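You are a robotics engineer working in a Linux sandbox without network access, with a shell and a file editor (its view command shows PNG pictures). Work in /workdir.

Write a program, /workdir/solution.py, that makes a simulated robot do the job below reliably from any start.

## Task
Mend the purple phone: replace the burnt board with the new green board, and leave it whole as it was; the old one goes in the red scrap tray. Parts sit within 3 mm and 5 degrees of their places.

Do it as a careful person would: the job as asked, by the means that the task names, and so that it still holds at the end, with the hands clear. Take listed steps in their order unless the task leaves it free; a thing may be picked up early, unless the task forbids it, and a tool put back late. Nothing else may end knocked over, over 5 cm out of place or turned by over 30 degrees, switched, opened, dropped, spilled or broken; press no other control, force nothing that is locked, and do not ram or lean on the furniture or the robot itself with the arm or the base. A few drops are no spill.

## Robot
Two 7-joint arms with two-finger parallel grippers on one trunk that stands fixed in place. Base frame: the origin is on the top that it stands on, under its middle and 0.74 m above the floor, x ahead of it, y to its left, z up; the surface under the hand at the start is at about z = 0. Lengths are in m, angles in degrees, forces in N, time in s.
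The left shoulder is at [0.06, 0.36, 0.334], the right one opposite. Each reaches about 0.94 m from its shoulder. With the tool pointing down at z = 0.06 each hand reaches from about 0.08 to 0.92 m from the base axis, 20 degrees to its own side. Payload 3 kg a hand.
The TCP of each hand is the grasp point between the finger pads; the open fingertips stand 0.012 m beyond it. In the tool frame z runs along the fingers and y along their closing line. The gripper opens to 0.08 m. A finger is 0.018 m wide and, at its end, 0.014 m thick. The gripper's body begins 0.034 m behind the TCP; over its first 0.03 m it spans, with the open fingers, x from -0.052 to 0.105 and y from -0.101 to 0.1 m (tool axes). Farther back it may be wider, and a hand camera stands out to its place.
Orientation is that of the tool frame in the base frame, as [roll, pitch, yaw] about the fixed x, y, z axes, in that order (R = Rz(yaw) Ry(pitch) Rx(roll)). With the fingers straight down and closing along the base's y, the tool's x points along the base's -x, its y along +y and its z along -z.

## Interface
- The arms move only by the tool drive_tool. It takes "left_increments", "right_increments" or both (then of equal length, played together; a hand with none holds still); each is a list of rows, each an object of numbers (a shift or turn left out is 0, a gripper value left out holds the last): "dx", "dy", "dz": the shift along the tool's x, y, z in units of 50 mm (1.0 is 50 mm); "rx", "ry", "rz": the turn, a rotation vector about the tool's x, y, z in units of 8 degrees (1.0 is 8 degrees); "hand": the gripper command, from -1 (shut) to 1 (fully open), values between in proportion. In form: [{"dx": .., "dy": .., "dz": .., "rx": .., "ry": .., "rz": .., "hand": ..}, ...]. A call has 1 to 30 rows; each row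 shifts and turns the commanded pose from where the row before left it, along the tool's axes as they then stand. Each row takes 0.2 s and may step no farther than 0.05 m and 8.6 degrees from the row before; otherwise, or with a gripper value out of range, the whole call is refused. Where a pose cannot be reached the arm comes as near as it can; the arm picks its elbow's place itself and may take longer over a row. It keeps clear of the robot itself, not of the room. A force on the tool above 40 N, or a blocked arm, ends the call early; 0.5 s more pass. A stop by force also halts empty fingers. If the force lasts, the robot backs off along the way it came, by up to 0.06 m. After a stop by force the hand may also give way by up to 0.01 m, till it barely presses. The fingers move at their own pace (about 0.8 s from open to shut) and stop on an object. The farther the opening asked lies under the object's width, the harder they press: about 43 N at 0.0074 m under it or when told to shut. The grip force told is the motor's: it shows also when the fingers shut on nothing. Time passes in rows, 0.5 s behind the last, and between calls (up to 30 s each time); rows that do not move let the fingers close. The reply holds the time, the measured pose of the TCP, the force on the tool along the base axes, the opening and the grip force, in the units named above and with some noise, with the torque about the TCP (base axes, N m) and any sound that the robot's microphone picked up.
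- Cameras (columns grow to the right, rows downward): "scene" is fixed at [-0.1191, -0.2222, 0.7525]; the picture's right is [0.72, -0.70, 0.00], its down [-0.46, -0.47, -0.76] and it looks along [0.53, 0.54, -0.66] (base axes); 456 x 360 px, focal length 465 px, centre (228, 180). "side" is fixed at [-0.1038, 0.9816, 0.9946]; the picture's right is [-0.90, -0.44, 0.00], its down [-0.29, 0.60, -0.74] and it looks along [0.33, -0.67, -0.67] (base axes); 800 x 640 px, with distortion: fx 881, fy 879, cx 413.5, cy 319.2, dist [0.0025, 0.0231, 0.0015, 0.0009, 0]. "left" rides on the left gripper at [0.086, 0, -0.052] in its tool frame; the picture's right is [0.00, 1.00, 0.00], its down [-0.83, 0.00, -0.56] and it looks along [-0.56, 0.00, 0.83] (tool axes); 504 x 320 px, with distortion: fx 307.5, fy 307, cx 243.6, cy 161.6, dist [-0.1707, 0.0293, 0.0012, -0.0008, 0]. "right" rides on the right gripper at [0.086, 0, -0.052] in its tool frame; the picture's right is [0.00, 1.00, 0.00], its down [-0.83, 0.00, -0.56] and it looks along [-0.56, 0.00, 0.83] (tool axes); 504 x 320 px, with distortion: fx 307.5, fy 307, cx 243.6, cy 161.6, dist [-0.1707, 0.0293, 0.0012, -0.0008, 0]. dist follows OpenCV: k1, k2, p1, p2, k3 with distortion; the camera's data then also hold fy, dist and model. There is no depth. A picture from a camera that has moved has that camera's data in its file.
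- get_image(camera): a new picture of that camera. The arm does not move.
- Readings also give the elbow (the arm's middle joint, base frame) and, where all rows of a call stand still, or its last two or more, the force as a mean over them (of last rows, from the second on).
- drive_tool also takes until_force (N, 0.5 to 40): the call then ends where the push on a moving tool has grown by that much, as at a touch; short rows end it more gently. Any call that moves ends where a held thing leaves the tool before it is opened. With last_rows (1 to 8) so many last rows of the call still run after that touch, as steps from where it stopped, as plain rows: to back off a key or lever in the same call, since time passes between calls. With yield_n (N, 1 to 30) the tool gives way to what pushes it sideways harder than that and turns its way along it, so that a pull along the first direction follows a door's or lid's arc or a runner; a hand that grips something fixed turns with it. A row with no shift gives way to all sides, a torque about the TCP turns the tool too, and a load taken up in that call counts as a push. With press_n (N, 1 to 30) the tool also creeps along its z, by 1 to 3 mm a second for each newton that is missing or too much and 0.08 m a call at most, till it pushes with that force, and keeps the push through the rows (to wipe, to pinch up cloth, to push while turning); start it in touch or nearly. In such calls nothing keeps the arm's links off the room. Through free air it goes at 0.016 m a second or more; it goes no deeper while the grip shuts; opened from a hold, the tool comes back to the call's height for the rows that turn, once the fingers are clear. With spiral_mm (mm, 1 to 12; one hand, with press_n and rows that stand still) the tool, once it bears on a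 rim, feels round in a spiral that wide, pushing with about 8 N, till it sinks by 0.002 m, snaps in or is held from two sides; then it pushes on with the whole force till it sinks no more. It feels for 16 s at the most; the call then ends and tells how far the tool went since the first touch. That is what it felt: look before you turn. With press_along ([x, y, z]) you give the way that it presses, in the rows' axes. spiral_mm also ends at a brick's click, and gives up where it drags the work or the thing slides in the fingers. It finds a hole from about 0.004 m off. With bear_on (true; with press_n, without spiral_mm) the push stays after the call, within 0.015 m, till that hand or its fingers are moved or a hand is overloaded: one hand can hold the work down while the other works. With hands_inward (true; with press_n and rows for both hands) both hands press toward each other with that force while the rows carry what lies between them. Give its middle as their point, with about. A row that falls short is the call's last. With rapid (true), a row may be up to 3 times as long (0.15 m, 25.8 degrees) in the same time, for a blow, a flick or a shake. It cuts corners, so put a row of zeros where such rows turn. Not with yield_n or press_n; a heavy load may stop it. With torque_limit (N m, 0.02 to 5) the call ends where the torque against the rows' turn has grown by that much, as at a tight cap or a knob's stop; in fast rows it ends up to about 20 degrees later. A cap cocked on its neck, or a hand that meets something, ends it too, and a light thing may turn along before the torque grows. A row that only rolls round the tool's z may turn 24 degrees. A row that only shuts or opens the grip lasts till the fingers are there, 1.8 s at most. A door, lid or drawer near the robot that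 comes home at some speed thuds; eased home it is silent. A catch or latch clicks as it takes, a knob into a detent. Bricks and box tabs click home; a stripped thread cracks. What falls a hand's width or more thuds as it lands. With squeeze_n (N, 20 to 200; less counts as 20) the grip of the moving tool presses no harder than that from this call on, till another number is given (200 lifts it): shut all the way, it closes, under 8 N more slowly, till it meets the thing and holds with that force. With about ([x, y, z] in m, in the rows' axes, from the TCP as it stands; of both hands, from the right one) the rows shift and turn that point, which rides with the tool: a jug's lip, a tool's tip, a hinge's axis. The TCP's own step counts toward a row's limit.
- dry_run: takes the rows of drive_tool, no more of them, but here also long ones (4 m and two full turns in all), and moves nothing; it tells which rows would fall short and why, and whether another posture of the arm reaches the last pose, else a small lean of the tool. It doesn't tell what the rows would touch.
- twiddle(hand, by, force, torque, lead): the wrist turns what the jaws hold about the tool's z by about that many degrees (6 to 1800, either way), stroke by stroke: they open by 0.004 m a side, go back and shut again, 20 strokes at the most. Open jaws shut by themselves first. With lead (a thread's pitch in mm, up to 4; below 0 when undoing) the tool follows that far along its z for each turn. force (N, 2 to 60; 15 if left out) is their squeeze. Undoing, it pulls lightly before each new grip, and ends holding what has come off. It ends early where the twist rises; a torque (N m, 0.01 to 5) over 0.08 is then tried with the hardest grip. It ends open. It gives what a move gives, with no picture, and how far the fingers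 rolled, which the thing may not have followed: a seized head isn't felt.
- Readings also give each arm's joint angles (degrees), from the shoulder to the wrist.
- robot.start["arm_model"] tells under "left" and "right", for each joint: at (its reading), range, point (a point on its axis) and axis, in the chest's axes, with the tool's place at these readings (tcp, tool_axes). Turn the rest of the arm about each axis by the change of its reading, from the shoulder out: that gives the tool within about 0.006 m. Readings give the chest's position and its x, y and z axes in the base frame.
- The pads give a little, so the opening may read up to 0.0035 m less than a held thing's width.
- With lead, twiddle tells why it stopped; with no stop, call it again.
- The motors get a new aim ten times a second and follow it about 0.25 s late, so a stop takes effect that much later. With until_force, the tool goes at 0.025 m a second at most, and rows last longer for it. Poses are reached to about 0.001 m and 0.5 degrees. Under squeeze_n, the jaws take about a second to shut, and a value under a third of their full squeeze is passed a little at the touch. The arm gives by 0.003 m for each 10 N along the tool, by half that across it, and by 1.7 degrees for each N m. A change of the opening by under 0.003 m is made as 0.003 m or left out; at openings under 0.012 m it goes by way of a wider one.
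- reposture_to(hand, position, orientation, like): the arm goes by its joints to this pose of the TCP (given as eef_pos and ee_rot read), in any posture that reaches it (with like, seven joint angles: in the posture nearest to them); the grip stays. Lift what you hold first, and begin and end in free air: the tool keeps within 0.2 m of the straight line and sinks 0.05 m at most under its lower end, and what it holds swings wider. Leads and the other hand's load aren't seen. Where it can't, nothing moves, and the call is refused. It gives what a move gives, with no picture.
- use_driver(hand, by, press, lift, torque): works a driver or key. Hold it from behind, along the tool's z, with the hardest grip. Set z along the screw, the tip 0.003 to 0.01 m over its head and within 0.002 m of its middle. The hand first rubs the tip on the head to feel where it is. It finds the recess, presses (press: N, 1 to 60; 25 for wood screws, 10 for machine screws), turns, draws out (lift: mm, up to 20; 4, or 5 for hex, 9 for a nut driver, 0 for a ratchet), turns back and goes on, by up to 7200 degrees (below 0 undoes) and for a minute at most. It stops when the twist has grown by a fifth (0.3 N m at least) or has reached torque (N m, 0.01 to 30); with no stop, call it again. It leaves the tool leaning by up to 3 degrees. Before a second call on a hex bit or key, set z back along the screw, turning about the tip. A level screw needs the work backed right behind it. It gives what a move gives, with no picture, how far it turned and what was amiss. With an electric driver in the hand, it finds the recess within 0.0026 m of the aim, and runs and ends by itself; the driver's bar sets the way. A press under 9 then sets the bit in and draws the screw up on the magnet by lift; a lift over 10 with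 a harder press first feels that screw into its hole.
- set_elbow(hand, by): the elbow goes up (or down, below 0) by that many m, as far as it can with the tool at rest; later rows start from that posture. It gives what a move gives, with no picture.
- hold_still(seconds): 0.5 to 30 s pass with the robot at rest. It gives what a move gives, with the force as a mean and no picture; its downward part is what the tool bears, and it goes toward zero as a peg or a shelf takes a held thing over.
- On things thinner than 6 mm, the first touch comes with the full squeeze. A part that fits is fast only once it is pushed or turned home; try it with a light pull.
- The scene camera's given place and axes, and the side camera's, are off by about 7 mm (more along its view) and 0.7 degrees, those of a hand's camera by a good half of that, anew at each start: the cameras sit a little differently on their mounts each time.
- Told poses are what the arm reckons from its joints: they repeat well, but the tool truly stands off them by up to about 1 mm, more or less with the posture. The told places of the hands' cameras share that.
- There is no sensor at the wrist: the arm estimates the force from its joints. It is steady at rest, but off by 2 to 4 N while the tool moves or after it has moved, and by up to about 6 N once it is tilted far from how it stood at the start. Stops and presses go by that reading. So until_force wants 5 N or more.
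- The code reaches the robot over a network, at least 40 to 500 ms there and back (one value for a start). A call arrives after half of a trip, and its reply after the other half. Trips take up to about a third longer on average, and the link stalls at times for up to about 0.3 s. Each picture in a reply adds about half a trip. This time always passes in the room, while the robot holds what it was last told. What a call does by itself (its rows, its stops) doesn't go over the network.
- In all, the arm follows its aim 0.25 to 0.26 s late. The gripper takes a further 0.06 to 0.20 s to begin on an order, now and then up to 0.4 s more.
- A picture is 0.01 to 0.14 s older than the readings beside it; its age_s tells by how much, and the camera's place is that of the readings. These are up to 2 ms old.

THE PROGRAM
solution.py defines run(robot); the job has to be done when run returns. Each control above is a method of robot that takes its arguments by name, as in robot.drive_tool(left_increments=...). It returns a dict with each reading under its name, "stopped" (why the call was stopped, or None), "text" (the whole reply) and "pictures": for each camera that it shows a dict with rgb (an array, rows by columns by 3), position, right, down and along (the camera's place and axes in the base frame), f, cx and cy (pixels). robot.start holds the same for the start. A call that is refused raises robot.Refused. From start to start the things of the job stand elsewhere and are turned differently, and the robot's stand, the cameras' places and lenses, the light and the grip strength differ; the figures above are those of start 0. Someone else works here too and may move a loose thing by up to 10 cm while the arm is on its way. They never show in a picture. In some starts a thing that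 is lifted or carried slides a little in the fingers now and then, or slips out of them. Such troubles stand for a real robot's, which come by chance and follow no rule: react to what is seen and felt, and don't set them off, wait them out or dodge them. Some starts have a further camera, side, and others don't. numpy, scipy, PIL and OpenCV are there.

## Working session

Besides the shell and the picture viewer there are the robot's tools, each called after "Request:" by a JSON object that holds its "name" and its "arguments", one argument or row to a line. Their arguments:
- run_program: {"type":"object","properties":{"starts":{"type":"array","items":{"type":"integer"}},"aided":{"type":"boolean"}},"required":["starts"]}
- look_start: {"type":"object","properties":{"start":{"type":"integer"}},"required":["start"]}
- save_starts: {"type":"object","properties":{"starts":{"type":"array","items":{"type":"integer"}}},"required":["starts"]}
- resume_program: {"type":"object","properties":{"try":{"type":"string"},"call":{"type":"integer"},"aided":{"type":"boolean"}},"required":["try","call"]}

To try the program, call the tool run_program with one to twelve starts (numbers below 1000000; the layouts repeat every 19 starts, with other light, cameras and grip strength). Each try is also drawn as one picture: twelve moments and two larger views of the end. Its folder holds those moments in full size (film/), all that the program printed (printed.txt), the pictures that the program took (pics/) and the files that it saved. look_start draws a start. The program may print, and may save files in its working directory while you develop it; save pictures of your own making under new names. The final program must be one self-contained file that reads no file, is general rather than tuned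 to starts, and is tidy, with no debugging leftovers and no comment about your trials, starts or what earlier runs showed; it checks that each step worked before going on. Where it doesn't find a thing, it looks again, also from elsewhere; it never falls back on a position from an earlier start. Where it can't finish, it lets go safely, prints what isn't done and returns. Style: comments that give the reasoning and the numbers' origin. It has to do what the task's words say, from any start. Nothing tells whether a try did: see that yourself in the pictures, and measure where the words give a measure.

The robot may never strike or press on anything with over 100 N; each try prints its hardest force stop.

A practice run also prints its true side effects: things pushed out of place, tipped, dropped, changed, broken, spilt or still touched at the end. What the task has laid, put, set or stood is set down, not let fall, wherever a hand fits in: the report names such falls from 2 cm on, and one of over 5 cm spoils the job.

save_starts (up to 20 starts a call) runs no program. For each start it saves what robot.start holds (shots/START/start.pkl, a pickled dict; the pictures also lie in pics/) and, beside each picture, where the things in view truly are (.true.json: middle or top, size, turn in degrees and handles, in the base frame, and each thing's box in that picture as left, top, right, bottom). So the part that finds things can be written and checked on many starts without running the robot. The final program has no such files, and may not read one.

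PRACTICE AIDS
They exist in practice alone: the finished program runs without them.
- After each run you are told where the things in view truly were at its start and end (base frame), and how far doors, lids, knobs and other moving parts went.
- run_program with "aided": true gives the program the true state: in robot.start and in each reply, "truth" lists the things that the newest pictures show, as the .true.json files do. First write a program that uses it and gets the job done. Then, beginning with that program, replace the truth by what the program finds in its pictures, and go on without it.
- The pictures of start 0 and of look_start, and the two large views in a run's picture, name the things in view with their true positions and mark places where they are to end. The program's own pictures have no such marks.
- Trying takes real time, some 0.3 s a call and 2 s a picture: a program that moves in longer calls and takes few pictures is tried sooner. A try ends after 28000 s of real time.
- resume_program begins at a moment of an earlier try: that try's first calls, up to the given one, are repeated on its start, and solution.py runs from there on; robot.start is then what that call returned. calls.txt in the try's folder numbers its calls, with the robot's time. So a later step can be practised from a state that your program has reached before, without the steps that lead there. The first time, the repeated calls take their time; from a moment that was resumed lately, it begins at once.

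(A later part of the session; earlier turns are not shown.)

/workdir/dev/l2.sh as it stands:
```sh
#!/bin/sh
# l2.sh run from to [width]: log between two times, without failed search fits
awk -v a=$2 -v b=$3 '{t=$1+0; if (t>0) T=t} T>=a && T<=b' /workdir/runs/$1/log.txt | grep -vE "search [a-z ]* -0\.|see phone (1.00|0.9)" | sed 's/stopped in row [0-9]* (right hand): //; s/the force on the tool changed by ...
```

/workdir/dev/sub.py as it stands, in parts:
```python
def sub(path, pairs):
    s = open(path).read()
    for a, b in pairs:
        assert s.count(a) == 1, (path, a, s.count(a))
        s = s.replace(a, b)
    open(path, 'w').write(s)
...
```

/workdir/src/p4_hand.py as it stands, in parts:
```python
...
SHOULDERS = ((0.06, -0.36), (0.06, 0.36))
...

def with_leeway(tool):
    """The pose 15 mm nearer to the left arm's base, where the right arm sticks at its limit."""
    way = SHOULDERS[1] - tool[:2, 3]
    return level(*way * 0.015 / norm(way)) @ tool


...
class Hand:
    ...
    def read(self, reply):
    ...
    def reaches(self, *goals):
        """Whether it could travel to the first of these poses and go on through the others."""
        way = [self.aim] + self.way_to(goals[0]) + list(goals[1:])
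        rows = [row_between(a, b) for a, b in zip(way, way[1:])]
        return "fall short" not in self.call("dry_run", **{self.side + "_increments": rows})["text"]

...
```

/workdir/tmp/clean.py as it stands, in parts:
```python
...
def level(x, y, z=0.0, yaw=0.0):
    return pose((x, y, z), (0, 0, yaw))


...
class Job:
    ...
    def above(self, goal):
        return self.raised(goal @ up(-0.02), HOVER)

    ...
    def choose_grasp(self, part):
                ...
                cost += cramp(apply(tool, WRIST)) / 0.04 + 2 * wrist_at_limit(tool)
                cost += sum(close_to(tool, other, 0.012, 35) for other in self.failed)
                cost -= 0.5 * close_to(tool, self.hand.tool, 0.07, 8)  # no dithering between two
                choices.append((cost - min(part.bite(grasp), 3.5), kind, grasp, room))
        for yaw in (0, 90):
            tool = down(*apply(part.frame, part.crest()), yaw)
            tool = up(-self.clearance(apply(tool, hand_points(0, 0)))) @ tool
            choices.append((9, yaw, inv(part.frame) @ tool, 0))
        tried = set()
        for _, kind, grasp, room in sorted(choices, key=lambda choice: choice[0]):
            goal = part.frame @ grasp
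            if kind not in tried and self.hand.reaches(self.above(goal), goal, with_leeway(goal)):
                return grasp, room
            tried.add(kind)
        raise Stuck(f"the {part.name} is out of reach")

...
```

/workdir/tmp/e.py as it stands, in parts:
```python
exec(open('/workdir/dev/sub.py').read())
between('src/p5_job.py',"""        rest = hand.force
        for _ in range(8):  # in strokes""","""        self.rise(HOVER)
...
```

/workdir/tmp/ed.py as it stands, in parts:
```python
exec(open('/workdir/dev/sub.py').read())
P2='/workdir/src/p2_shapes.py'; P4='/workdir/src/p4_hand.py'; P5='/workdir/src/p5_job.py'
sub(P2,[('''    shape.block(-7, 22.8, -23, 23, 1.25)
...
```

Request:
{"name": "run_program", "arguments": {
  "starts": [458,471,472,477,490,491,460,461],
  "aided": true
}}

```text
start 458: the program ran to its end; ended at 340 s after 319 calls; force stops 0; side effects: none; picture: runs/068_start458/film.png
truly, at the start (base frame, m): new green board middle [0.246, 0.309, 0.016], turned -95.0 degrees; purple back cover middle [0.325, 0.15, 0.035], turned -90.0 degrees; scrap top [0.38, 0.305, 0.004], turned -90.0 degrees; leaflet middle [0.591, 0.198, 0.133], turned -95.0 degrees; clamped phone middle [0.329, 0.15, 0.019], turned -90.0 degrees; red scrap tray middle [0.38, 0.305, 0.01], turned -90.0 degrees; port board rest middle [0.243, 0.309, 0.007], turned -95.0 degrees
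truly, at the end (base frame, m): new green board middle [0.279, 0.147, 0.034], turned -89.0 degrees; purple back cover middle [0.323, 0.148, 0.035], turned -89.0 degrees; burnt board middle [0.379, 0.306, 0.007], turned -90.0 degrees; scrap top [0.38, 0.306, 0.004], turned -90.0 degrees; clamped phone middle [0.327, 0.148, 0.019], turned -89.0 degrees; red scrap tray middle [0.38, 0.306, 0.01], turned -90.0 degrees; port board rest middle [0.243, 0.309, 0.007], turned -95.0 degrees; leaflet middle [0.591, 0.198, 0.133], turned -95.0 degrees; green battery cell middle [0.324, -0.255, 0.013], turned -90.0 degrees; green battery cell middle [0.286, -0.255, 0.013], turned -90.0 degrees; green battery cell middle [0.362, -0.255, 0.013], turned -90.0 degrees; white cell rest middle [0.305, -0.255, 0.003], turned -90.0 degrees; green battery cell middle [0.248, -0.255, 0.013], turned -90.0 degrees
167 s: new board: it has to be gripped anew
336 s: OK

start 471: the program ran to its end; ended at 463 s after 329 calls; force stops 0; side effects: none; picture: runs/068_start471/film.png
truly, at the start (base frame, m): new green board middle [0.272, 0.305, 0.016], turned -115.0 degrees; purple back cover middle [0.325, 0.1, 0.035], turned -90.0 degrees; scrap top [0.38, 0.255, 0.004], turned -90.0 degrees; leaflet middle [0.591, 0.223, 0.133], turned -91.0 degrees; red scrap tray middle [0.38, 0.255, 0.01], turned -90.0 degrees; port board rest middle [0.27, 0.306, 0.007], turned -115.0 degrees
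truly, at the end (base frame, m): new green board middle [0.28, 0.098, 0.034], turned -89.0 degrees; purple back cover middle [0.324, 0.099, 0.035], turned -89.0 degrees; burnt board middle [0.38, 0.255, 0.007], turned -90.0 degrees; scrap top [0.38, 0.255, 0.004], turned -90.0 degrees; clamped phone middle [0.328, 0.099, 0.019], turned -89.0 degrees; red scrap tray middle [0.38, 0.255, 0.01], turned -90.0 degrees; port board rest middle [0.27, 0.306, 0.007], turned -115.0 degrees; leaflet middle [0.591, 0.223, 0.133], turned -91.0 degrees; green battery cell middle [0.324, -0.305, 0.013], turned -90.0 degrees; green battery cell middle [0.362, -0.305, 0.013], turned -90.0 degrees; green battery cell middle [0.286, -0.305, 0.013], turned -90.0 degrees
214 s: new board: it has to be gripped anew
458 s: OK

start 472: the program ran to its end; ended at 478 s after 332 calls; force stops 0; side effects: none; picture: runs/068_start472/film.png
truly, at the start (base frame, m): new green board middle [0.166, 0.218, 0.016], turned -89.0 degrees; purple back cover middle [0.275, 0.1, 0.035], turned -90.0 degrees; scrap top [0.33, 0.255, 0.004], turned -90.0 degrees; leaflet middle [0.568, 0.176, 0.133], turned -91.0 degrees; red scrap tray middle [0.33, 0.255, 0.01], turned -90.0 degrees
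truly, at the end (base frame, m): new green board middle [0.23, 0.099, 0.034], turned -89.0 degrees; purple back cover middle [0.274, 0.099, 0.035], turned -90.0 degrees; burnt board middle [0.332, 0.256, 0.007], turned -90.0 degrees; scrap top [0.33, 0.256, 0.004], turned -90.0 degrees; clamped phone middle [0.278, 0.099, 0.019], turned -90.0 degrees; port board rest middle [0.164, 0.218, 0.007], turned -89.0 degrees; red scrap tray middle [0.33, 0.256, 0.01], turned -90.0 degrees; leaflet middle [0.568, 0.176, 0.133], turned -91.0 degrees
227 s: new board: it has to be gripped anew
472 s: OK

start 477: the program ran to its end; ended at 480 s after 372 calls; force stops 0; side effects: none; picture: runs/068_start477/film.png
truly, at the start (base frame, m): new green board middle [0.246, 0.309, 0.016], turned -95.0 degrees; purple back cover middle [0.325, 0.15, 0.035], turned -90.0 degrees; scrap top [0.38, 0.305, 0.004], turned -90.0 degrees; leaflet middle [0.591, 0.198, 0.133], turned -95.0 degrees; red scrap tray middle [0.38, 0.305, 0.01], turned -90.0 degrees; port board rest middle [0.243, 0.309, 0.007], turned -95.0 degrees; clamped phone middle [0.329, 0.15, 0.019], turned -90.0 degrees
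truly, at the end (base frame, m): new green board middle [0.28, 0.149, 0.034], turned -89.0 degrees; purple back cover middle [0.324, 0.149, 0.035], turned -90.0 degrees; burnt board middle [0.381, 0.305, 0.007], turned -90.0 degrees; scrap top [0.38, 0.306, 0.004], turned -90.0 degrees; clamped phone middle [0.328, 0.149, 0.019], turned -89.0 degrees; red scrap tray middle [0.38, 0.306, 0.01], turned -90.0 degrees; port board rest middle [0.243, 0.309, 0.007], turned -95.0 degrees; leaflet middle [0.591, 0.198, 0.133], turned -95.0 degrees; green battery cell middle [0.324, -0.255, 0.013], turned -90.0 degrees; green battery cell middle [0.362, -0.255, 0.013], turned -90.0 degrees
202 s: new board: it has to be gripped anew
475 s: OK

start 490: the program ran to its end; ended at 398 s after 300 calls; force stops 0; side effects: none; picture: runs/068_start490/film.png
truly, at the start (base frame, m): new green board middle [0.272, 0.305, 0.016], turned -115.0 degrees; purple back cover middle [0.325, 0.1, 0.035], turned -90.0 degrees; scrap top [0.38, 0.255, 0.004], turned -90.0 degrees; leaflet middle [0.591, 0.223, 0.133], turned -91.0 degrees; clamped phone middle [0.329, 0.1, 0.019], turned -90.0 degrees; red scrap tray middle [0.38, 0.255, 0.01], turned -90.0 degrees; port board rest middle [0.27, 0.306, 0.007], turned -115.0 degrees
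truly, at the end (base frame, m): new green board middle [0.281, 0.099, 0.034], turned -90.0 degrees; purple back cover middle [0.325, 0.099, 0.035], turned -90.0 degrees; burnt board middle [0.38, 0.256, 0.007], turned -90.0 degrees; scrap top [0.38, 0.255, 0.004], turned -90.0 degrees; clamped phone middle [0.329, 0.099, 0.019], turned -90.0 degrees; red scrap tray middle [0.38, 0.255, 0.01], turned -90.0 degrees; port board rest middle [0.27, 0.306, 0.007], turned -115.0 degrees; leaflet middle [0.591, 0.223, 0.133], turned -91.0 degrees
200 s: new board: it has to be gripped anew
393 s: OK

start 491: the program ran to its end; ended at 396 s after 360 calls; force stops 0; side effects: none; picture: runs/068_start491/film.png
truly, at the start (base frame, m): new green board middle [0.166, 0.218, 0.016], turned -89.0 degrees; purple back cover middle [0.275, 0.1, 0.035], turned -90.0 degrees; scrap top [0.33, 0.255, 0.004], turned -90.0 degrees; leaflet middle [0.569, 0.176, 0.133], turned -91.0 degrees; clamped phone middle [0.279, 0.1, 0.019], turned -90.0 degrees; red scrap tray middle [0.33, 0.255, 0.01], turned -90.0 degrees
truly, at the end (base frame, m): new green board middle [0.231, 0.099, 0.034], turned -89.0 degrees; purple back cover middle [0.275, 0.099, 0.035], turned -90.0 degrees; burnt board middle [0.33, 0.256, 0.007], turned -90.0 degrees; scrap top [0.33, 0.256, 0.004], turned -90.0 degrees; clamped phone middle [0.279, 0.099, 0.019], turned -90.0 degrees; port board rest middle [0.164, 0.218, 0.007], turned -89.0 degrees; red scrap tray middle [0.33, 0.256, 0.01], turned -90.0 degrees; leaflet middle [0.569, 0.176, 0.133], turned -91.0 degrees; green battery cell middle [0.312, -0.305, 0.013], turned -90.0 degrees; white cell rest middle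 [0.255, -0.305, 0.003], turned -90.0 degrees
207 s: new board: it has to be gripped anew
392 s: OK

start 460: the program ran to its end; ended at 396 s after 295 calls; force stops 0; side effects: none; picture: runs/068_start460/film.png
truly, at the start (base frame, m): new green board middle [0.312, 0.246, 0.016], turned -60.0 degrees; purple back cover middle [0.325, 0.05, 0.035], turned -90.0 degrees; scrap top [0.165, 0.187, 0.004], turned 65.0 degrees; leaflet middle [0.561, 0.028, 0.133], turned -88.0 degrees; port board rest middle [0.31, 0.244, 0.007], turned -60.0 degrees; clamped phone middle [0.329, 0.05, 0.019], turned -90.0 degrees
truly, at the end (base frame, m): new green board middle [0.28, 0.049, 0.034], turned -89.0 degrees; purple back cover middle [0.324, 0.049, 0.035], turned -90.0 degrees; burnt board middle [0.164, 0.186, 0.007], turned -114.0 degrees; scrap top [0.165, 0.187, 0.004], turned 65.0 degrees; clamped phone middle [0.328, 0.049, 0.019], turned -90.0 degrees; leaflet middle [0.561, 0.028, 0.133], turned -88.0 degrees; port board rest middle [0.31, 0.244, 0.007], turned -60.0 degrees; red scrap tray middle [0.165, 0.187, 0.01], turned 65.0 degrees; white cell rest middle [0.305, -0.355, 0.003], turned -90.0 degrees; green battery cell middle [0.248, -0.355, 0.013], turned -90.0 degrees
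390 s: OK

start 461: the program ran to its end; ended at 409 s after 328 calls; force stops 0; side effects: none; picture: runs/068_start461/film.png
truly, at the start (base frame, m): new green board middle [0.271, 0.258, 0.016], turned -74.0 degrees; purple back cover middle [0.325, 0.05, 0.035], turned -90.0 degrees; scrap top [0.38, 0.205, 0.004], turned -90.0 degrees; leaflet middle [0.595, 0.101, 0.133], turned -82.0 degrees; red scrap tray middle [0.38, 0.205, 0.01], turned -90.0 degrees; port board rest middle [0.269, 0.257, 0.007], turned -74.0 degrees; clamped phone middle [0.329, 0.05, 0.019], turned -90.0 degrees
truly, at the end (base frame, m): new green board middle [0.281, 0.049, 0.034], turned -89.0 degrees; purple back cover middle [0.325, 0.049, 0.035], turned -90.0 degrees; burnt board middle [0.38, 0.206, 0.007], turned -90.0 degrees; scrap top [0.38, 0.206, 0.004], turned -90.0 degrees; clamped phone middle [0.329, 0.049, 0.019], turned -90.0 degrees; red scrap tray middle [0.38, 0.206, 0.01], turned -90.0 degrees; leaflet middle [0.595, 0.101, 0.133], turned -82.0 degrees; port board rest middle [0.269, 0.257, 0.007], turned -74.0 degrees
182 s: new board: it left the fingers
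233 s: new board: it has to be gripped anew
404 s: OK
```

```bash
cd /workdir && cp -r src tmp/src_v8 && for s in 458 472 471; do echo == $s; grep -n -A22 "TAKE new board" runs/068_start$s/log.txt | cut -c1-200 | grep -E "dry|grasp|TAKE|gap" | head -14; done
```

```text
== 458
67: 155.6 TAKE new board
68- 155.6     dry: right hand would fall short: row 1, 2, 3 (row 1: the arm would meet the other arm; short by 0.042 m and 2.0 degrees; no clear posture reaches the last pose from here; it does with t
69- 155.6     dry: right hand would fall short: row 1, 2, 3 (row 1: the arm would meet the robot's body; short by 0.048 m and 5.0 degrees; no clear posture reaches the last pose from here)
70- 155.6     dry: right hand would fall short: row 1, 2, 3 (row 1: the arm would meet the other arm; short by 0.008 m and 1.0 degrees; no clear posture reaches the last pose from here; it does with t
71- 155.6     grasp [ 1.6  0.  15.4] turn -0 rel tilt 25 tool [240.2 309.2 29.0 yaw -5.3 tilt 25.0] room 0.015 bite 3.3
73- 159.0     dry: right hand would fall short: row 1, 2, 3, 4 (row 1: the arm would meet the other arm; short by 0.007 m and 16.0 degrees; no clear posture reaches the last pose from here; it does wi
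74- 159.0     dry: right hand would fall short: row 1, 2, 3 (row 1: the arm would meet the other arm; short by 0.015 m and 31.0 degrees; no clear posture reaches the last pose from here)
75- 159.0     dry: right hand would fall short: row 2, 3 (row 2: the arm would meet the robot's body; short by 0.027 m and 1.0 degrees; no clear posture reaches the last pose from here; it does with t
76- 159.0     grasp [ 1.6  0.  15.4] turn -0 rel tilt 25 tool [239.9 309.5 29.0 yaw -4.8 tilt 25.0] room 0.015 bite 3.2
79- 166.9     gap 44.5 hold [-4.6  0.2  3.7  0.1 24.8 -0.2] F [ 0.6 -0.8  0.5]
84- 177.3     stop: stopped in row 17 (right hand): the force on the tool changed by as much as was asked; the [236.6 -44.8 15.8 yaw -0.4 tilt 24.7] F [-0.4 -0.7  2. ] gap 0.0445
87: 180.9 TAKE new board
91- 193.4     gap 44.8 hold [-0.2  0.   1.2 -0.1 -0.   0.2] F [-0.4  0.4  0.2]
97- 202.1     stop: stopped in row 13 (right hand): the force on the tool changed by as much as was asked; the [271.5 148.0 47.0 yaw 0.9 tilt 0.0] F [-1.7  0.2  2. ] gap 0.0448
== 472
66: 202.7 TAKE new board
67- 202.7     dry: right hand would fall short: row 1, 2, 3 (row 1: the arm would meet the other arm; short by 0.028 m and 0.0 degrees; no clear posture reaches the last pose from here; it does with t
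68- 202.7     dry: right hand would fall short: row 1, 2, 3 (row 1: the arm would meet the other arm; short by 0.081 m and 7.0 degrees; no clear posture reaches the last pose from here)
69- 202.7     dry: right hand would fall short: row 2, 3 (row 2: the arm would meet the robot's body; short by 0.018 m and 0.0 degrees; no clear posture reaches the last pose from here; it does with t
70- 202.7     dry: right hand would fall short: row 3 (row 3: the arm would meet the robot's body; short by 0.007 m and 0.0 degrees; no clear posture reaches the last pose from here; it does with the 
71- 202.7     dry: right hand would fall short: row 5, 6, 7 (row 5: the arm would meet the other arm; short by 0.017 m and 0.0 degrees; no clear posture reaches the last pose from here; it does with t
72- 202.7     dry: right hand would fall short: row 1, 2, 3 (row 1: the arm would meet the robot's body; short by 0.076 m and 41.0 degrees; no clear posture reaches the last pose from here; it does wi
73- 202.7     dry: right hand would fall short: row 5, 6, 7 (row 5: the arm would meet the other arm; short by 0.042 m and 2.0 degrees; no clear posture reaches the last pose from here)
74- 202.7     dry: right hand would fall short: row 1, 2, 3 (row 1: the arm would meet the robot's body; short by 0.079 m and 42.0 degrees; no clear posture reaches the last pose from here)
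75- 202.7     grasp [ -1.9 -21.6  14.7] turn 90 rel tilt 15 tool [156.6 195.7 28.3 yaw 90.4 tilt 15.0] room 0.015 bite 3.5
78- 212.8     dry: right hand would fall short: row 1, 2, 3 (row 1: the arm would meet the robot's body; short by 0.018 m and 59.0 degrees; no clear posture reaches the last pose from here; it does wi
79- 212.8     dry: right hand would fall short: row 1, 2, 3 (row 1: the arm would meet the robot's body; short by 0.018 m and 57.0 degrees; no clear posture reaches the last pose from here)
80- 212.8     dry: right hand would fall short: row 1, 2, 3 (row 1: the arm would meet the robot's body; short by 0.019 m and 61.0 degrees; no clear posture reaches the last pose from here; it does wi
81- 212.8     dry: right hand would fall short: row 1, 2, 3 (row 1: the arm would meet the robot's body; short by 0.02 m and 63.0 degrees; no clear posture reaches the last pose from here; it does wit
== 471
65: 196.7 TAKE new board
66- 196.7     dry: right hand would fall short: row 3 (row 3: the arm would meet the robot's body; short by 0.014 m and 0.0 degrees; no clear posture reaches the last pose from here; it does with the 
67- 196.7     dry: right hand would fall short: row 1, 2, 3 (row 1: the arm would meet the other arm; short by 0.035 m and 8.0 degrees; no clear posture reaches the last pose from here; it does with t
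68- 196.7     grasp [-1.4  0.  14.7] turn -0 rel tilt 15 tool [263.4 307.8 28.2 yaw -26.6 tilt 15.0] room 0.015 bite 4.3
70- 202.4     dry: right hand would fall short: row 3 (row 3: the arm would meet the robot's body; short by 0.015 m and 0.0 degrees; no clear posture reaches the last pose from here; it does with the 
71- 202.4     dry: right hand would fall short: row 1, 2, 3 (row 1: the arm would meet the other arm; short by 0.009 m and 21.0 degrees; no clear posture reaches the last pose from here; it does with 
72- 202.4     grasp [-1.4  0.  14.8] turn -0 rel tilt 15 tool [264.1 308.2 28.2 yaw -25.6 tilt 15.0] room 0.015 bite 4.2
75- 214.0     gap 44.8 hold [-5.4  0.   2.3 -0.1 14.8  0. ] F [-0.7 -1.   1.6]
80- 226.2     stop: stopped in row 14 (right hand): the force on the tool changed by as much as was asked; the [273.6 -99.9 15.2 yaw -0.0 tilt 14.7] F [-0.9  0.3  1.6] gap 0.0448
83: 230.9 TAKE new board
87- 246.9     gap 44.8 hold [-0.1  0.   1.4  0.  -0.1  0.1] F [-0.5 -1.3  1.1]
93- 258.2     stop: stopped in row 13 (right hand): the force on the tool changed by as much as was asked; the [273.7 98.0 46.9 yaw 1.1 tilt 0.1] F [-1.2 -0.3  0.7] gap 0.0448
99- 269.6 TAKE speaker
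103- 285.1     gap 47.0 hold [ 0.1  0.   0.2 -0.  -0.   0.1] F [-1.2  0.9  0.4]
```

```bash
cd /workdir && python - <<'E'
exec(open('dev/sub.py').read())
sub('src/p4_hand.py',[('''def with_leeway(tool):
    """The pose 15 mm nearer to the left arm's base, where the right arm sticks at its limit."""
    way = SHOULDERS[1] - tool[:2, 3]
    return level(*way * 0.015 / norm(way)) @ tool
''','''def toward_left_base(tool, distance):
    way = SHOULDERS[1] - tool[:2, 3]
    return level(*way * distance / norm(way)) @ tool
''')])
sub('src/p5_job.py',[('''        tried = set()
        for _, kind, grasp, room in sorted(choices, key=lambda choice: choice[0]):
            goal = part.frame @ grasp
            if kind not in tried and self.hand.reaches(self.above(goal), goal, with_leeway(goal)):
                return grasp, room
            tried.add(kind)
''','''        best = {}
        for _, kind, grasp, room in sorted(choices, key=lambda choice: choice[0]):
            best.setdefault(kind, (grasp, room))
        # At the very end of its reach beside the left arm's base, the right arm tends to stick.
        for leeway, (grasp, room) in itertools.product((0.015, 0), best.values()):
            goal = part.frame @ grasp
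            if self.hand.reaches(self.above(goal), goal, toward_left_base(goal, leeway)):
                return grasp, room
''')])
E
dev/build.sh dev/drop.py && awk 'length>100' tmp/clean.py
```

```text
1616 tmp/clean.py
```

Request:
{"name": "run_program", "arguments": {
  "starts": [450,451,452,453,454,455,456,457],
  "aided": true
}}

```text
start 450: the program ran to its end; ended at 1219 s after 694 calls; force stops 2, the hardest at 40 N; side effects: none; picture: runs/069_start450/film.png
truly, at the start (base frame, m): new green board middle [0.209, 0.169, 0.016], turned -110.0 degrees; purple back cover middle [0.325, 0.05, 0.035], turned -90.0 degrees; scrap top [0.38, 0.205, 0.004], turned -90.0 degrees; leaflet middle [0.579, -0.024, 0.133], turned -92.0 degrees; red scrap tray middle [0.38, 0.205, 0.01], turned -90.0 degrees; port board rest middle [0.207, 0.169, 0.007], turned -110.0 degrees
truly, at the end (base frame, m): new green board middle [0.281, 0.05, 0.034], turned -90.0 degrees; purple back cover middle [0.325, 0.05, 0.035], turned -90.0 degrees; burnt board middle [0.379, 0.206, 0.007], turned -91.0 degrees; scrap top [0.38, 0.205, 0.004], turned -90.0 degrees; clamped phone middle [0.329, 0.05, 0.019], turned -90.0 degrees; red scrap tray middle [0.38, 0.205, 0.01], turned -90.0 degrees; port board rest middle [0.207, 0.169, 0.007], turned -110.0 degrees; leaflet middle [0.579, -0.024, 0.133], turned -92.0 degrees
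56 s: back cover: dropped [([6, -79, 15], -1.0, 18)]
140 s: aerial: dropped [([-25, -68, 11], -2.0, 17)]
235 s: battery: dropped [([52, -97, 4], 0.0, 0)]
323 s: speaker: dropped [([-55, -110, 3], -1.0, 0)]
406 s: burnt board: dropped [([-30, 98, 3], 4.0, 180)]
503 s: new board: dropped [([-61, 35, 31], -4.0, 27)]
558 s: new board: it has to be gripped anew
623 s: speaker: dropped [([-34, -78, 12], 15.0, 159)]
837 s: battery: dropped [([20, -52, 19], 1.0, 0)]
892 s: battery: it has to be gripped anew
964 s: aerial: dropped [([-30, -69, 12], -27.0, 17)]
1016 s: LIMIT ['shift', 'take']
1016 s: aerial: stopped in row 1 (right hand): the force on the tool passed its limit at 40 N (the
1072 s: LIMIT ['take', 'approach']
1076 s: aerial: it has to be gripped anew
1144 s: back cover: dropped [([36, -132, 6], 1.0, 0)]
1213 s: OK

start 451: the program ran to its end; ended at 1033 s after 483 calls; force stops 0; side effects: ph scrap was pushed out of place; picture: runs/069_start451/film.png
truly, at the start (base frame, m): new green board middle [0.276, 0.197, 0.016], turned -83.0 degrees; purple back cover middle [0.325, 0.05, 0.035], turned -90.0 degrees; scrap top [0.38, 0.205, 0.004], turned -90.0 degrees; leaflet middle [0.606, 0.017, 0.133], turned -85.0 degrees; clamped phone middle [0.329, 0.05, 0.019], turned -90.0 degrees; red scrap tray middle [0.38, 0.205, 0.01], turned -90.0 degrees; port board rest middle [0.274, 0.197, 0.007], turned -83.0 degrees
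truly, at the end (base frame, m): new green board middle [0.276, 0.197, 0.016], turned -83.0 degrees; white speaker bar middle [0.27, -0.071, 0.002], turned -90.0 degrees; silver battery pack middle [0.391, -0.074, 0.003], turned -91.0 degrees; black aerial cover middle [0.315, -0.07, 0.004], turned -90.0 degrees; purple back cover middle [0.385, -0.165, 0.005], turned -90.0 degrees; burnt board middle [0.437, 0.133, 0.003], turned -80.0 degrees; scrap top [0.426, 0.233, 0.004], turned -48.0 degrees; red scrap tray middle [0.426, 0.233, 0.01], turned -48.0 degrees; leaflet middle [0.608, 0.017, 0.133], turned -85.0 degrees; clamped phone middle [0.328, 0.049, 0.019], turned -90.0 degrees; port board rest middle [0.274, 0.197, 0.007], turned -83.0 degrees
60 s: back cover: dropped [([-2, -80, 14], 0.0, 18)]
135 s: aerial: dropped [([-34, -66, 12], 25.0, 17)]
221 s: battery: dropped [([-4, -5, 36], 0.0, 1)]
294 s: speaker: dropped [([-16, -54, 17], 4.0, 0)]
374 s: burnt board: dropped [([-37, 89, 3], -10.0, 180)]
690 s: burnt board: it does not stay where it was seen
761 s: burnt board: the fingers did not get round it
806 s: burnt board: the fingers did not get round it
861 s: burnt board: the fingers did not get round it
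915 s: burnt board: the fingers did not get round it
971 s: burnt board: the fingers did not get round it
1026 s: burnt board: the fingers did not get round it
1029 s: Stopped: the burnt board could not be handled. Not done: scrap the burnt board; put in the

start 452: the program ran to its end; ended at 1290 s after 784 calls; force stops 0; side effects: none; picture: runs/069_start452/film.png
truly, at the start (base frame, m): new green board middle [0.272, 0.305, 0.016], turned -115.0 degrees; purple back cover middle [0.325, 0.1, 0.035], turned -90.0 degrees; scrap top [0.38, 0.255, 0.004], turned -90.0 degrees; leaflet middle [0.591, 0.223, 0.133], turned -91.0 degrees; red scrap tray middle [0.38, 0.255, 0.01], turned -90.0 degrees; port board rest middle [0.27, 0.306, 0.007], turned -115.0 degrees; clamped phone middle [0.329, 0.1, 0.019], turned -90.0 degrees
truly, at the end (base frame, m): new green board middle [0.281, 0.099, 0.034], turned -89.0 degrees; purple back cover middle [0.325, 0.1, 0.035], turned -90.0 degrees; burnt board middle [0.379, 0.259, 0.007], turned -90.0 degrees; scrap top [0.38, 0.256, 0.004], turned -90.0 degrees; clamped phone middle [0.329, 0.1, 0.019], turned -90.0 degrees; red scrap tray middle [0.38, 0.256, 0.01], turned -90.0 degrees; port board rest middle [0.27, 0.306, 0.007], turned -115.0 degrees; leaflet middle [0.591, 0.223, 0.133], turned -91.0 degrees; green battery cell middle [0.324, -0.305, 0.013], turned -90.0 degrees; green battery cell middle [0.286, -0.305, 0.013], turned -90.0 degrees; green battery cell middle [0.362, -0.305, 0.013], turned -90.0 degrees; white cell rest middle [0.305, -0.305, 0.003], turned -90.0 degrees
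54 s: back cover: dropped [([32, -106, 6], -2.0, 0)]
187 s: aerial: dropped [([-8, -111, 4], -14.0, 0)]
267 s: battery: dropped [([55, -100, 3], -1.0, 0)]
350 s: speaker: dropped [([-46, -89, 5], -26.0, 90)]
479 s: speaker: the fingers closed to 0 mm
638 s: burnt board: dropped [([7, 81, 11], 0.0, 20)]
728 s: new board: it has to be gripped anew
731 s: new board: dropped [([-43, 60, 19], 2.0, 0)]
784 s: new board: it has to be gripped anew
846 s: speaker: dropped [([-49, -77, 11], 181.0, 21)]
901 s: speaker: it has to be gripped anew
982 s: battery: it left the fingers
1036 s: battery: dropped [([27, -54, 19], 1.0, 0)]
1088 s: battery: it has to be gripped anew
1158 s: aerial: it has to be gripped anew
1220 s: back cover: dropped [([38, -131, 6], 5.0, 0)]
1285 s: OK

start 453: the program ran to its end; ended at 1246 s after 759 calls; force stops 0; side effects: none; picture: runs/069_start453/film.png
truly, at the start (base frame, m): new green board middle [0.166, 0.218, 0.016], turned -89.0 degrees; purple back cover middle [0.275, 0.1, 0.035], turned -90.0 degrees; scrap top [0.33, 0.255, 0.004], turned -90.0 degrees; leaflet middle [0.569, 0.176, 0.133], turned -91.0 degrees; red scrap tray middle [0.33, 0.255, 0.01], turned -90.0 degrees; clamped phone middle [0.279, 0.1, 0.019], turned -90.0 degrees; port board rest middle [0.164, 0.218, 0.007], turned -89.0 degrees
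truly, at the end (base frame, m): new green board middle [0.229, 0.097, 0.034], turned -89.0 degrees; purple back cover middle [0.273, 0.097, 0.035], turned -89.0 degrees; burnt board middle [0.33, 0.254, 0.007], turned -90.0 degrees; scrap top [0.33, 0.255, 0.004], turned -90.0 degrees; clamped phone middle [0.277, 0.097, 0.019], turned -89.0 degrees; port board rest middle [0.164, 0.218, 0.007], turned -89.0 degrees; red scrap tray middle [0.33, 0.255, 0.01], turned -90.0 degrees; leaflet middle [0.569, 0.176, 0.133], turned -91.0 degrees; green battery cell middle [0.274, -0.305, 0.013], turned -90.0 degrees; green battery cell middle [0.236, -0.305, 0.013], turned -90.0 degrees; green battery cell middle [0.312, -0.305, 0.013], turned -90.0 degrees; white cell rest middle [0.255, -0.305, 0.003], turned -90.0 degrees; green battery cell middle [0.198, -0.305, 0.013], turned -90.0 degrees
84 s: back cover: dropped [([21, -71, 16], 0.0, 23)]
287 s: aerial: dropped [([12, -67, 11], -6.0, 17)]
369 s: battery: dropped [([38, -54, 18], 5.0, 0)]
459 s: speaker: dropped [([-76, -98, 2], -4.0, 0)]
545 s: burnt board: dropped [([-35, 79, 3], 85.0, 0)]
636 s: new board: it has to be gripped anew
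640 s: new board: dropped [([-1, -155, 7], 6.0, 9)]
649 s: new board: the arm fell short
708 s: new board: it has to be gripped anew
781 s: speaker: dropped [([-67, -71, 12], 0.0, 24)]
835 s: speaker: it has to be gripped anew
889 s: battery: dropped [([-21, -76, 11], 2.0, 22)]
942 s: battery: it has to be gripped anew
1013 s: aerial: dropped [([-4, -59, 13], -4.0, 20)]
1077 s: aerial: it has to be gripped anew
1149 s: back cover: dropped [([18, -69, 16], 2.0, 22)]
1194 s: back cover: it has to be gripped anew
1241 s: OK

start 454: the program ran to its end; ended at 1089 s after 411 calls; force stops 1, the hardest at 44 N; side effects: none; picture: runs/069_start454/film.png
truly, at the start (base frame, m): new green board middle [0.292, 0.204, 0.016], turned -79.0 degrees; purple back cover middle [0.325, 0.05, 0.035], turned -90.0 degrees; scrap top [0.38, 0.205, 0.004], turned -90.0 degrees; leaflet middle [0.552, 0.034, 0.133], turned -93.0 degrees; red scrap tray middle [0.38, 0.205, 0.01], turned -90.0 degrees; clamped phone middle [0.329, 0.05, 0.019], turned -90.0 degrees; port board rest middle [0.289, 0.203, 0.007], turned -79.0 degrees
truly, at the end (base frame, m): new green board middle [0.065, -0.052, 0.003], turned -127.0 degrees; silver battery pack middle [0.391, -0.07, 0.003], turned -90.0 degrees; black aerial cover middle [0.315, -0.07, 0.004], turned -90.0 degrees; purple back cover middle [0.38, -0.165, 0.005], turned -90.0 degrees; burnt board middle [0.38, 0.208, 0.007], turned -90.0 degrees; scrap top [0.38, 0.205, 0.004], turned -90.0 degrees; port board rest middle [0.289, 0.203, 0.007], turned -79.0 degrees; red scrap tray middle [0.38, 0.205, 0.01], turned -90.0 degrees; clamped phone middle [0.329, 0.05, 0.019], turned -90.0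 degrees
52 s: back cover: dropped [([1, -25, 35], -2.0, 17)]
130 s: aerial: dropped [([-50, -38, 30], 0.0, 26)]
218 s: battery: dropped [([15, -38, 29], 0.0, 31)]
297 s: speaker: dropped [([-55, -112, 2], 8.0, 0)]
375 s: burnt board: dropped [([4, 79, 11], -2.0, 20)]
458 s: new board: dropped [([-68, 78, 11], 8.0, 159)]
548 s: LIMIT ['turn_over', 'hand_over']
566 s: new board: stopped in row 3 (left hand): the force on the tool passed its limit at 44 N (t
1055 s: Stopped: the new board was not found. Not done: put in the new board; put in the speaker;

start 455: the program ran to its end; ended at 1318 s after 730 calls; force stops 0; side effects: none; picture: runs/069_start455/film.png
truly, at the start (base frame, m): new green board middle [0.283, 0.231, 0.016], turned -112.0 degrees; purple back cover middle [0.325, 0.05, 0.035], turned -90.0 degrees; scrap top [0.38, 0.205, 0.004], turned -90.0 degrees; leaflet middle [0.586, 0.052, 0.133], turned -93.0 degrees; red scrap tray middle [0.38, 0.205, 0.01], turned -90.0 degrees; port board rest middle [0.281, 0.232, 0.007], turned -112.0 degrees; clamped phone middle [0.329, 0.05, 0.019], turned -90.0 degrees
truly, at the end (base frame, m): new green board middle [0.281, 0.049, 0.034], turned -90.0 degrees; purple back cover middle [0.325, 0.049, 0.035], turned -90.0 degrees; burnt board middle [0.379, 0.209, 0.007], turned -90.0 degrees; scrap top [0.38, 0.205, 0.004], turned -90.0 degrees; clamped phone middle [0.329, 0.049, 0.019], turned -90.0 degrees; red scrap tray middle [0.38, 0.205, 0.01], turned -90.0 degrees; port board rest middle [0.281, 0.232, 0.007], turned -112.0 degrees; leaflet middle [0.586, 0.052, 0.133], turned -93.0 degrees; green battery cell middle [0.324, -0.355, 0.013], turned -90.0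 degrees; green battery cell middle [0.362, -0.355, 0.013], turned -90.0 degrees; green battery cell middle [0.286, -0.355, 0.013], turned -90.0 degrees; white cell rest middle [0.305, -0.355, 0.003], turned -90.0 degrees
56 s: back cover: dropped [([27, -102, 5], 1.0, 0)]
192 s: aerial: dropped [([-35, -66, 11], -7.0, 17)]
275 s: battery: dropped [([42, -84, 3], 0.0, 0)]
361 s: speaker: dropped [([-56, -96, 2], 15.0, 0)]
453 s: burnt board: dropped [([-11, 73, 12], -1.0, 25)]
546 s: new board: dropped [([-79, 119, 3], -3.0, 180)]
675 s: new board: the arm fell short
804 s: new board: the arm fell short
894 s: speaker: dropped [([-49, -79, 10], 0.0, 20)]
950 s: speaker: it has to be gripped anew
1035 s: battery: dropped [([55, -104, 3], 0.0, 0)]
1130 s: aerial: dropped [([-36, -66, 11], -9.0, 17)]
1184 s: aerial: it has to be gripped anew
1246 s: back cover: dropped [([35, -126, 5], -3.0, 0)]
1313 s: OK

start 456: the program ran to its end; ended at 983 s after 579 calls; force stops 1, the hardest at 40 N; side effects: none; picture: runs/069_start456/film.png
truly, at the start (base frame, m): new green board middle [0.239, 0.234, 0.016], turned -79.0 degrees; purple back cover middle [0.325, 0.1, 0.035], turned -90.0 degrees; scrap top [0.38, 0.255, 0.004], turned -90.0 degrees; leaflet middle [0.582, 0.171, 0.133], turned -93.0 degrees; clamped phone middle [0.329, 0.1, 0.019], turned -90.0 degrees; red scrap tray middle [0.38, 0.255, 0.01], turned -90.0 degrees; green battery cell middle [0.362, -0.305, 0.013], turned -90.0 degrees; green battery cell middle [0.324, -0.305, 0.013], turned -90.0 degrees; port board rest middle [0.237, 0.234, 0.007], turned -79.0 degrees; white cell rest middle [0.305, -0.305, 0.003], turned -90.0 degrees; green battery cell middle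 [0.286, -0.305, 0.013], turned -90.0 degrees
truly, at the end (base frame, m): new green board middle [0.278, 0.097, 0.034], turned -89.0 degrees; white speaker bar middle [0.27, -0.02, 0.002], turned 90.0 degrees; silver battery pack middle [0.39, -0.02, 0.003], turned -90.0 degrees; black aerial cover middle [0.315, -0.02, 0.004], turned -90.0 degrees; purple back cover middle [0.385, -0.114, 0.005], turned -90.0 degrees; burnt board middle [0.38, 0.257, 0.007], turned -90.0 degrees; scrap top [0.38, 0.255, 0.004], turned -90.0 degrees; clamped phone middle [0.326, 0.098, 0.019], turned -89.0 degrees; port board rest middle [0.237, 0.234, 0.007], turned -79.0 degrees; green battery cell middle [0.286, -0.305, 0.013], turned -90.0 degrees; green battery cell middle [0.248, -0.305, 0.013], turned -90.0 degrees; green battery cell middle [0.324, -0.305, 0.013], turned -90.0 degrees; white cell rest middle [0.305, -0.305, 0.003], turned -90.0 degrees; green battery cell middle [0.362, -0.305, 0.013], turned -90.0 degrees; red scrap tray middle [0.38, 0.255, 0.01], turned -90.0 degrees; leaflet middle [0.582, 0.171, 0.133], turned -93.0 degrees
54 s: back cover: dropped [([32, -116, 5], 2.0, 0)]
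135 s: aerial: dropped [([-32, -53, 18], 7.0, 35)]
222 s: battery: dropped [([29, -72, 13], 0.0, 27)]
310 s: speaker: dropped [([-31, -73, 12], -9.0, 156)]
362 s: LIMIT ['take', 'approach']
455 s: speaker: the fingers closed to 28 mm
541 s: burnt board: dropped [([1, 72, 12], -3.0, 24)]
629 s: new board: dropped [([-80, 74, 10], -56.0, 32)]
685 s: new board: it has to be gripped anew
760 s: speaker: it has to be gripped anew
798 s: speaker: it has to be gripped anew
835 s: speaker: it has to be gripped anew
861 s: speaker: it has to be gripped anew
888 s: speaker: it has to be gripped anew
914 s: speaker: it has to be gripped anew
940 s: speaker: it has to be gripped anew
966 s: speaker: it has to be gripped anew
978 s: Stopped: the speaker could not be handled. Not done: put in the speaker; put in the batter

start 457: the program ran to its end; ended at 1418 s after 777 calls; force stops 0; side effects: none; picture: runs/069_start457/film.png
truly, at the start (base frame, m): new green board middle [0.255, 0.213, 0.016], turned -77.0 degrees; purple back cover middle [0.325, 0.05, 0.035], turned -90.0 degrees; scrap top [0.38, 0.205, 0.004], turned -90.0 degrees; leaflet middle [0.562, -0.013, 0.133], turned -86.0 degrees; red scrap tray middle [0.38, 0.205, 0.01], turned -90.0 degrees; port board rest middle [0.253, 0.212, 0.007], turned -77.0 degrees
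truly, at the end (base frame, m): new green board middle [0.281, 0.049, 0.034], turned -90.0 degrees; purple back cover middle [0.325, 0.049, 0.035], turned -90.0 degrees; burnt board middle [0.38, 0.205, 0.007], turned -90.0 degrees; scrap top [0.38, 0.206, 0.004], turned -90.0 degrees; clamped phone middle [0.329, 0.049, 0.019], turned -90.0 degrees; red scrap tray middle [0.38, 0.206, 0.01], turned -90.0 degrees; leaflet middle [0.562, -0.013, 0.133], turned -86.0 degrees; port board rest middle [0.253, 0.212, 0.007], turned -77.0 degrees; green battery cell middle [0.324, -0.355, 0.013], turned -90.0 degrees; green battery cell middle [0.362, -0.355, 0.013], turned -90.0 degrees; green battery cell middle [0.286, -0.355, 0.013], turned -90.0 degrees; white cell rest middle [0.305, -0.355, 0.003], turned -90.0 degrees
64 s: back cover: dropped [([26, -87, 12], 1.0, 15)]
142 s: aerial: dropped [([-1, -85, 4], 68.0, 180)]
322 s: battery: dropped [([20, -53, 18], 3.0, 0)]
406 s: speaker: dropped [([-59, -119, 2], -8.0, 0)]
486 s: burnt board: dropped [([-41, 87, 3], -72.0, 180)]
567 s: new board: dropped [([-58, 87, 3], 10.0, 0)]
626 s: new board: it has to be gripped anew
658 s: new board: it left the fingers
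711 s: new board: it has to be gripped anew
775 s: speaker: dropped [([-30, -10, 35], -9.0, 178)]
955 s: battery: dropped [([-1, -8, 37], 0.0, 2)]
1041 s: aerial: dropped [([-43, -22, 36], 3.0, 14)]
1128 s: back cover: dropped [([-1, -73, 15], 0.0, 21)]
1413 s: OK
```

```bash
cd /workdir && dev/l2.sh 069_start456 735 870 200
```

```text
 739.3 heard: snap -> open 4
 740.5 press 24 from z 46.5 -0.1:[0, -1, 2] -0.1:[0, -1, 5] -0.2:[-1, -2, 8] -0.3:[-2, -1, 12] -0.3:[-1, -3, 14] -1.4:[-3, -3, 15] -1.4:[1, 0, 6]
 740.5 release at [270.7 97.1 45.1 yaw 1.6 tilt 0.5] part-seat [-0.4 -0.1 -0. 0. -0. 0.4] hold [-0.1 -0. 0.5 0.1 0.5 0.2]
 744.4 #82 insert/press_home see new board 0.84 [271.0 97.3 31.1 yaw 1.2 tilt 0.0] T ([0.278, 0.097, 0.034], 1.0, 0)
 744.4 TAKE speaker
 744.4 grasp [ 0.2 0. 15.3] turn -0 rel tilt 15 tool [270.3 -20.0 15.2 yaw -0.0 tilt 15.0] room 0.015 bite 3.5
 749.4 #83 see speaker 1.00 [270.3 -19.7 -0.1 yaw -0.0 tilt 0.0] T ([0.27, -0.02, 0.002], 180.0, 0)
 749.4 grasp [ 0.2 0. 15.3] turn -0 rel tilt 15 tool [270.5 -19.7 15.2 yaw -0.0 tilt 15.0] room 0.015 bite 3.5
 756.7 #84 see speaker 1.00 [270.5 -19.9 -0.2 yaw -0.0 tilt 0.0] T ([0.27, -0.02, 0.002], 180.0, 0)
 760.0 #85 take see speaker 0.93 [270.1 -20.1 44.1 yaw 0.2 tilt 0.2] T ([0.27, -0.02, 0.047], 180.0, 0)
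 760.0 gap 47.1 hold [ 0.9 0. 1.7 0. -15. -0. ] F [ 1.2 2. -2.1]
 760.0 INSERT speaker
speaker: it has to be gripped anew
 760.0 LAY_ASIDE speaker
 761.4 #86 insert/lay_aside/carry/carry see speaker 0.93 [270.0 -20.1 44.1 yaw 0.2 tilt 0.2] T ([0.27, -0.02, 0.047], 180.0, 0)
 768.0 stop: touch [271.6 -19.3 15.2 yaw -0.1 tilt 15.1] F [1.8 0. 1.1] gap 0.0471
 768.0 release at [271.6 -19.3 15.2 yaw -0.1 tilt 15.1] part-seat [ -10.5 -116.7 -32.4 -0.2 0. -1. ] hold [-1.9 -0. 2.8 0. 15.1 -0. ]
 772.7 #87 insert/lay_aside/set_down see speaker 1.00 [271.1 -19.5 -0.1 yaw -0.1 tilt 0.0] T ([0.271, -0.019, 0.002], 180.0, 0)
 780.2 TAKE speaker
 780.2 grasp [ 0.2 0. 15.3] turn -0 rel tilt 15 tool [271.3 -19.5 15.2 yaw -0.1 tilt 15.0] room 0.015 bite 3.5
 787.0 #88 see speaker 1.00 [271.0 -19.7 -0.1 yaw -0.1 tilt 0.0] T ([0.271, -0.019, 0.002], 180.0, 0)
 787.0 grasp [ 0.2 0. 15.3] turn -0 rel tilt 15 tool [271.2 -19.7 15.2 yaw -0.1 tilt 15.0] room 0.015 bite 3.5
 794.2 #89 see speaker 1.00 [271.3 -19.6 -0.3 yaw -0.2 tilt 0.0] T ([0.271, -0.019, 0.002], 180.0, 0)
 797.7 #90 take see speaker 0.93 [270.6 -20.2 44.4 yaw -0.2 tilt 0.2] T ([0.27, -0.02, 0.047], 180.0, 0)
 797.7 gap 47.1 hold [ 0.5 0. 1.8 0.1 -15. -0.2] F [ 0.5 1.7 -2.7]
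 797.7 INSERT speaker
speaker: it has to be gripped anew
 797.7 LAY_ASIDE speaker
 799.1 #91 insert/lay_aside/carry/carry see speaker 0.93 [270.9 -20.0 44.2 yaw -0.0 tilt 0.2] T ([0.27, -0.02, 0.047], 180.0, 0)
 805.6 stop: touch [271.5 -20.1 15.4 yaw -0.2 tilt 15.1] F [ 0.4 1.3 -1.8] gap 0.0471
 805.6 release at [271.5 -20.1 15.4 yaw -0.2 tilt 15.1] part-seat [ -9.8 -117.5 -32.5 -0.3 -0. -0.7] hold [-2.6 0. 3.2 0.1 15.1 -0.4]
 809.9 #92 insert/lay_aside/set_down see speaker 1.00 [271.3 -20.4 -0.1 yaw -0.3 tilt 0.0] T ([0.271, -0.02, 0.002], 180.0, 0)
 817.5 TAKE speaker
 817.5 grasp [-1. 0. 13.5] turn -0 rel tilt 0 tool [270.3 -20.4 13.4 yaw -0.3 tilt 0.0] room 0.015 bite 4.2
 824.2 #93 see speaker 1.00 [271.0 -20.3 -0.1 yaw -0.1 tilt 0.0] T ([0.271, -0.02, 0.002], 180.0, 0)
 824.2 grasp [-1. 0. 13.5] turn -0 rel tilt 0 tool [270.0 -20.3 13.4 yaw -0.1 tilt 0.0] room 0.015 bite 4.2
 831.6 #94 see speaker 1.00 [270.8 -20.2 -0.2 yaw -0.1 tilt 0.0] T ([0.271, -0.02, 0.002], 180.0, 0)
 835.1 #95 take see speaker 0.90 [271.3 -20.7 43.4 yaw -0.1 tilt 0.3] T ([0.271, -0.021, 0.046], 180.0, 0)
 835.1 gap 47.1 hold [-5. 0.1 -0.2 0. -0. -0.2] F [ 0.5 1.2 -1.5]
 835.1 INSERT speaker
speaker: it has to be gripped anew
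 835.1 LAY_ASIDE speaker
 836.6 #96 insert/lay_aside/carry/carry see speaker 0.91 [270.7 -20.4 44.0 yaw -0.1 tilt 0.3] T ([0.27, -0.02, 0.047], 180.0, 0)
 842.5 stop: touch [269.5 -20.0 12.9 yaw -0.2 tilt 0.1] F [1.9 1.2 1.1] gap 0.0471
 842.5 release at [269.5 -20.0 12.9 yaw -0.2 tilt 0.1] part-seat [ -10.3 -117.3 -32.2 0. -0.1 -0.9] hold [-4.9 0. -0.3 0. 0. -0.2]
 847.0 #97 insert/lay_aside/set_down see speaker 1.00 [270.8 -20.1 -0.1 yaw -0.1 tilt 0.0] T ([0.27, -0.02, 0.002], 180.0, 0)
 847.0 TAKE speaker
 847.0 grasp [-1. 0. 13.5] turn -0 rel tilt 0 tool [269.8 -20.1 13.4 yaw -0.1 tilt 0.0] room 0.015 bite 4.2
 850.5 #98 see speaker 1.00 [270.7 -20.1 -0.1 yaw -0.0 tilt 0.0] T ([0.27, -0.02, 0.002], 180.0, 0)
 850.5 grasp [-1. 0. 13.5] turn -0 rel tilt 0 tool [269.7 -20.1 13.4 yaw -0.0 tilt 0.0] room 0.015 bite 4.2
 857.7 #99 see speaker 1.00 [270.4 -20.1 -0.2 yaw -0.0 tilt 0.0] T ([0.27, -0.02, 0.002], 180.0, 0)
 861.2 #100 take see speaker 0.93 [270.5 -20.5 43.9 yaw -0.1 tilt 0.1] T ([0.27, -0.02, 0.046], 180.0, 0)
 861.2 gap 47.1 hold [-4.1 0.1 0.5 -0. 0. 0.2] F [ 0.3 1.5 -1.2]
 861.2 INSERT speaker
speaker: it has to be gripped anew
 861.2 LAY_ASIDE speaker
 862.6 #101 insert/lay_aside/carry/carry see speaker 0.93 [270.7 -20.5 43.8 yaw -0.1 tilt 0.1] T ([0.27, -0.02, 0.046], 180.0, 0)
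 868.9 stop: touch [270.4 -19.4 13.6 yaw 0.1 tilt 0.1] F [1.9 0.9 0.2] gap 0.0471
 868.9 release at [270.4 -19.4 13.6 yaw 0.1 tilt 0.1] part-seat [ -10. -116.8 -32.4 -0.1 0.1 -1. ] hold [-4.3 -0.1 0.6 -0. -0. 0.2]
```

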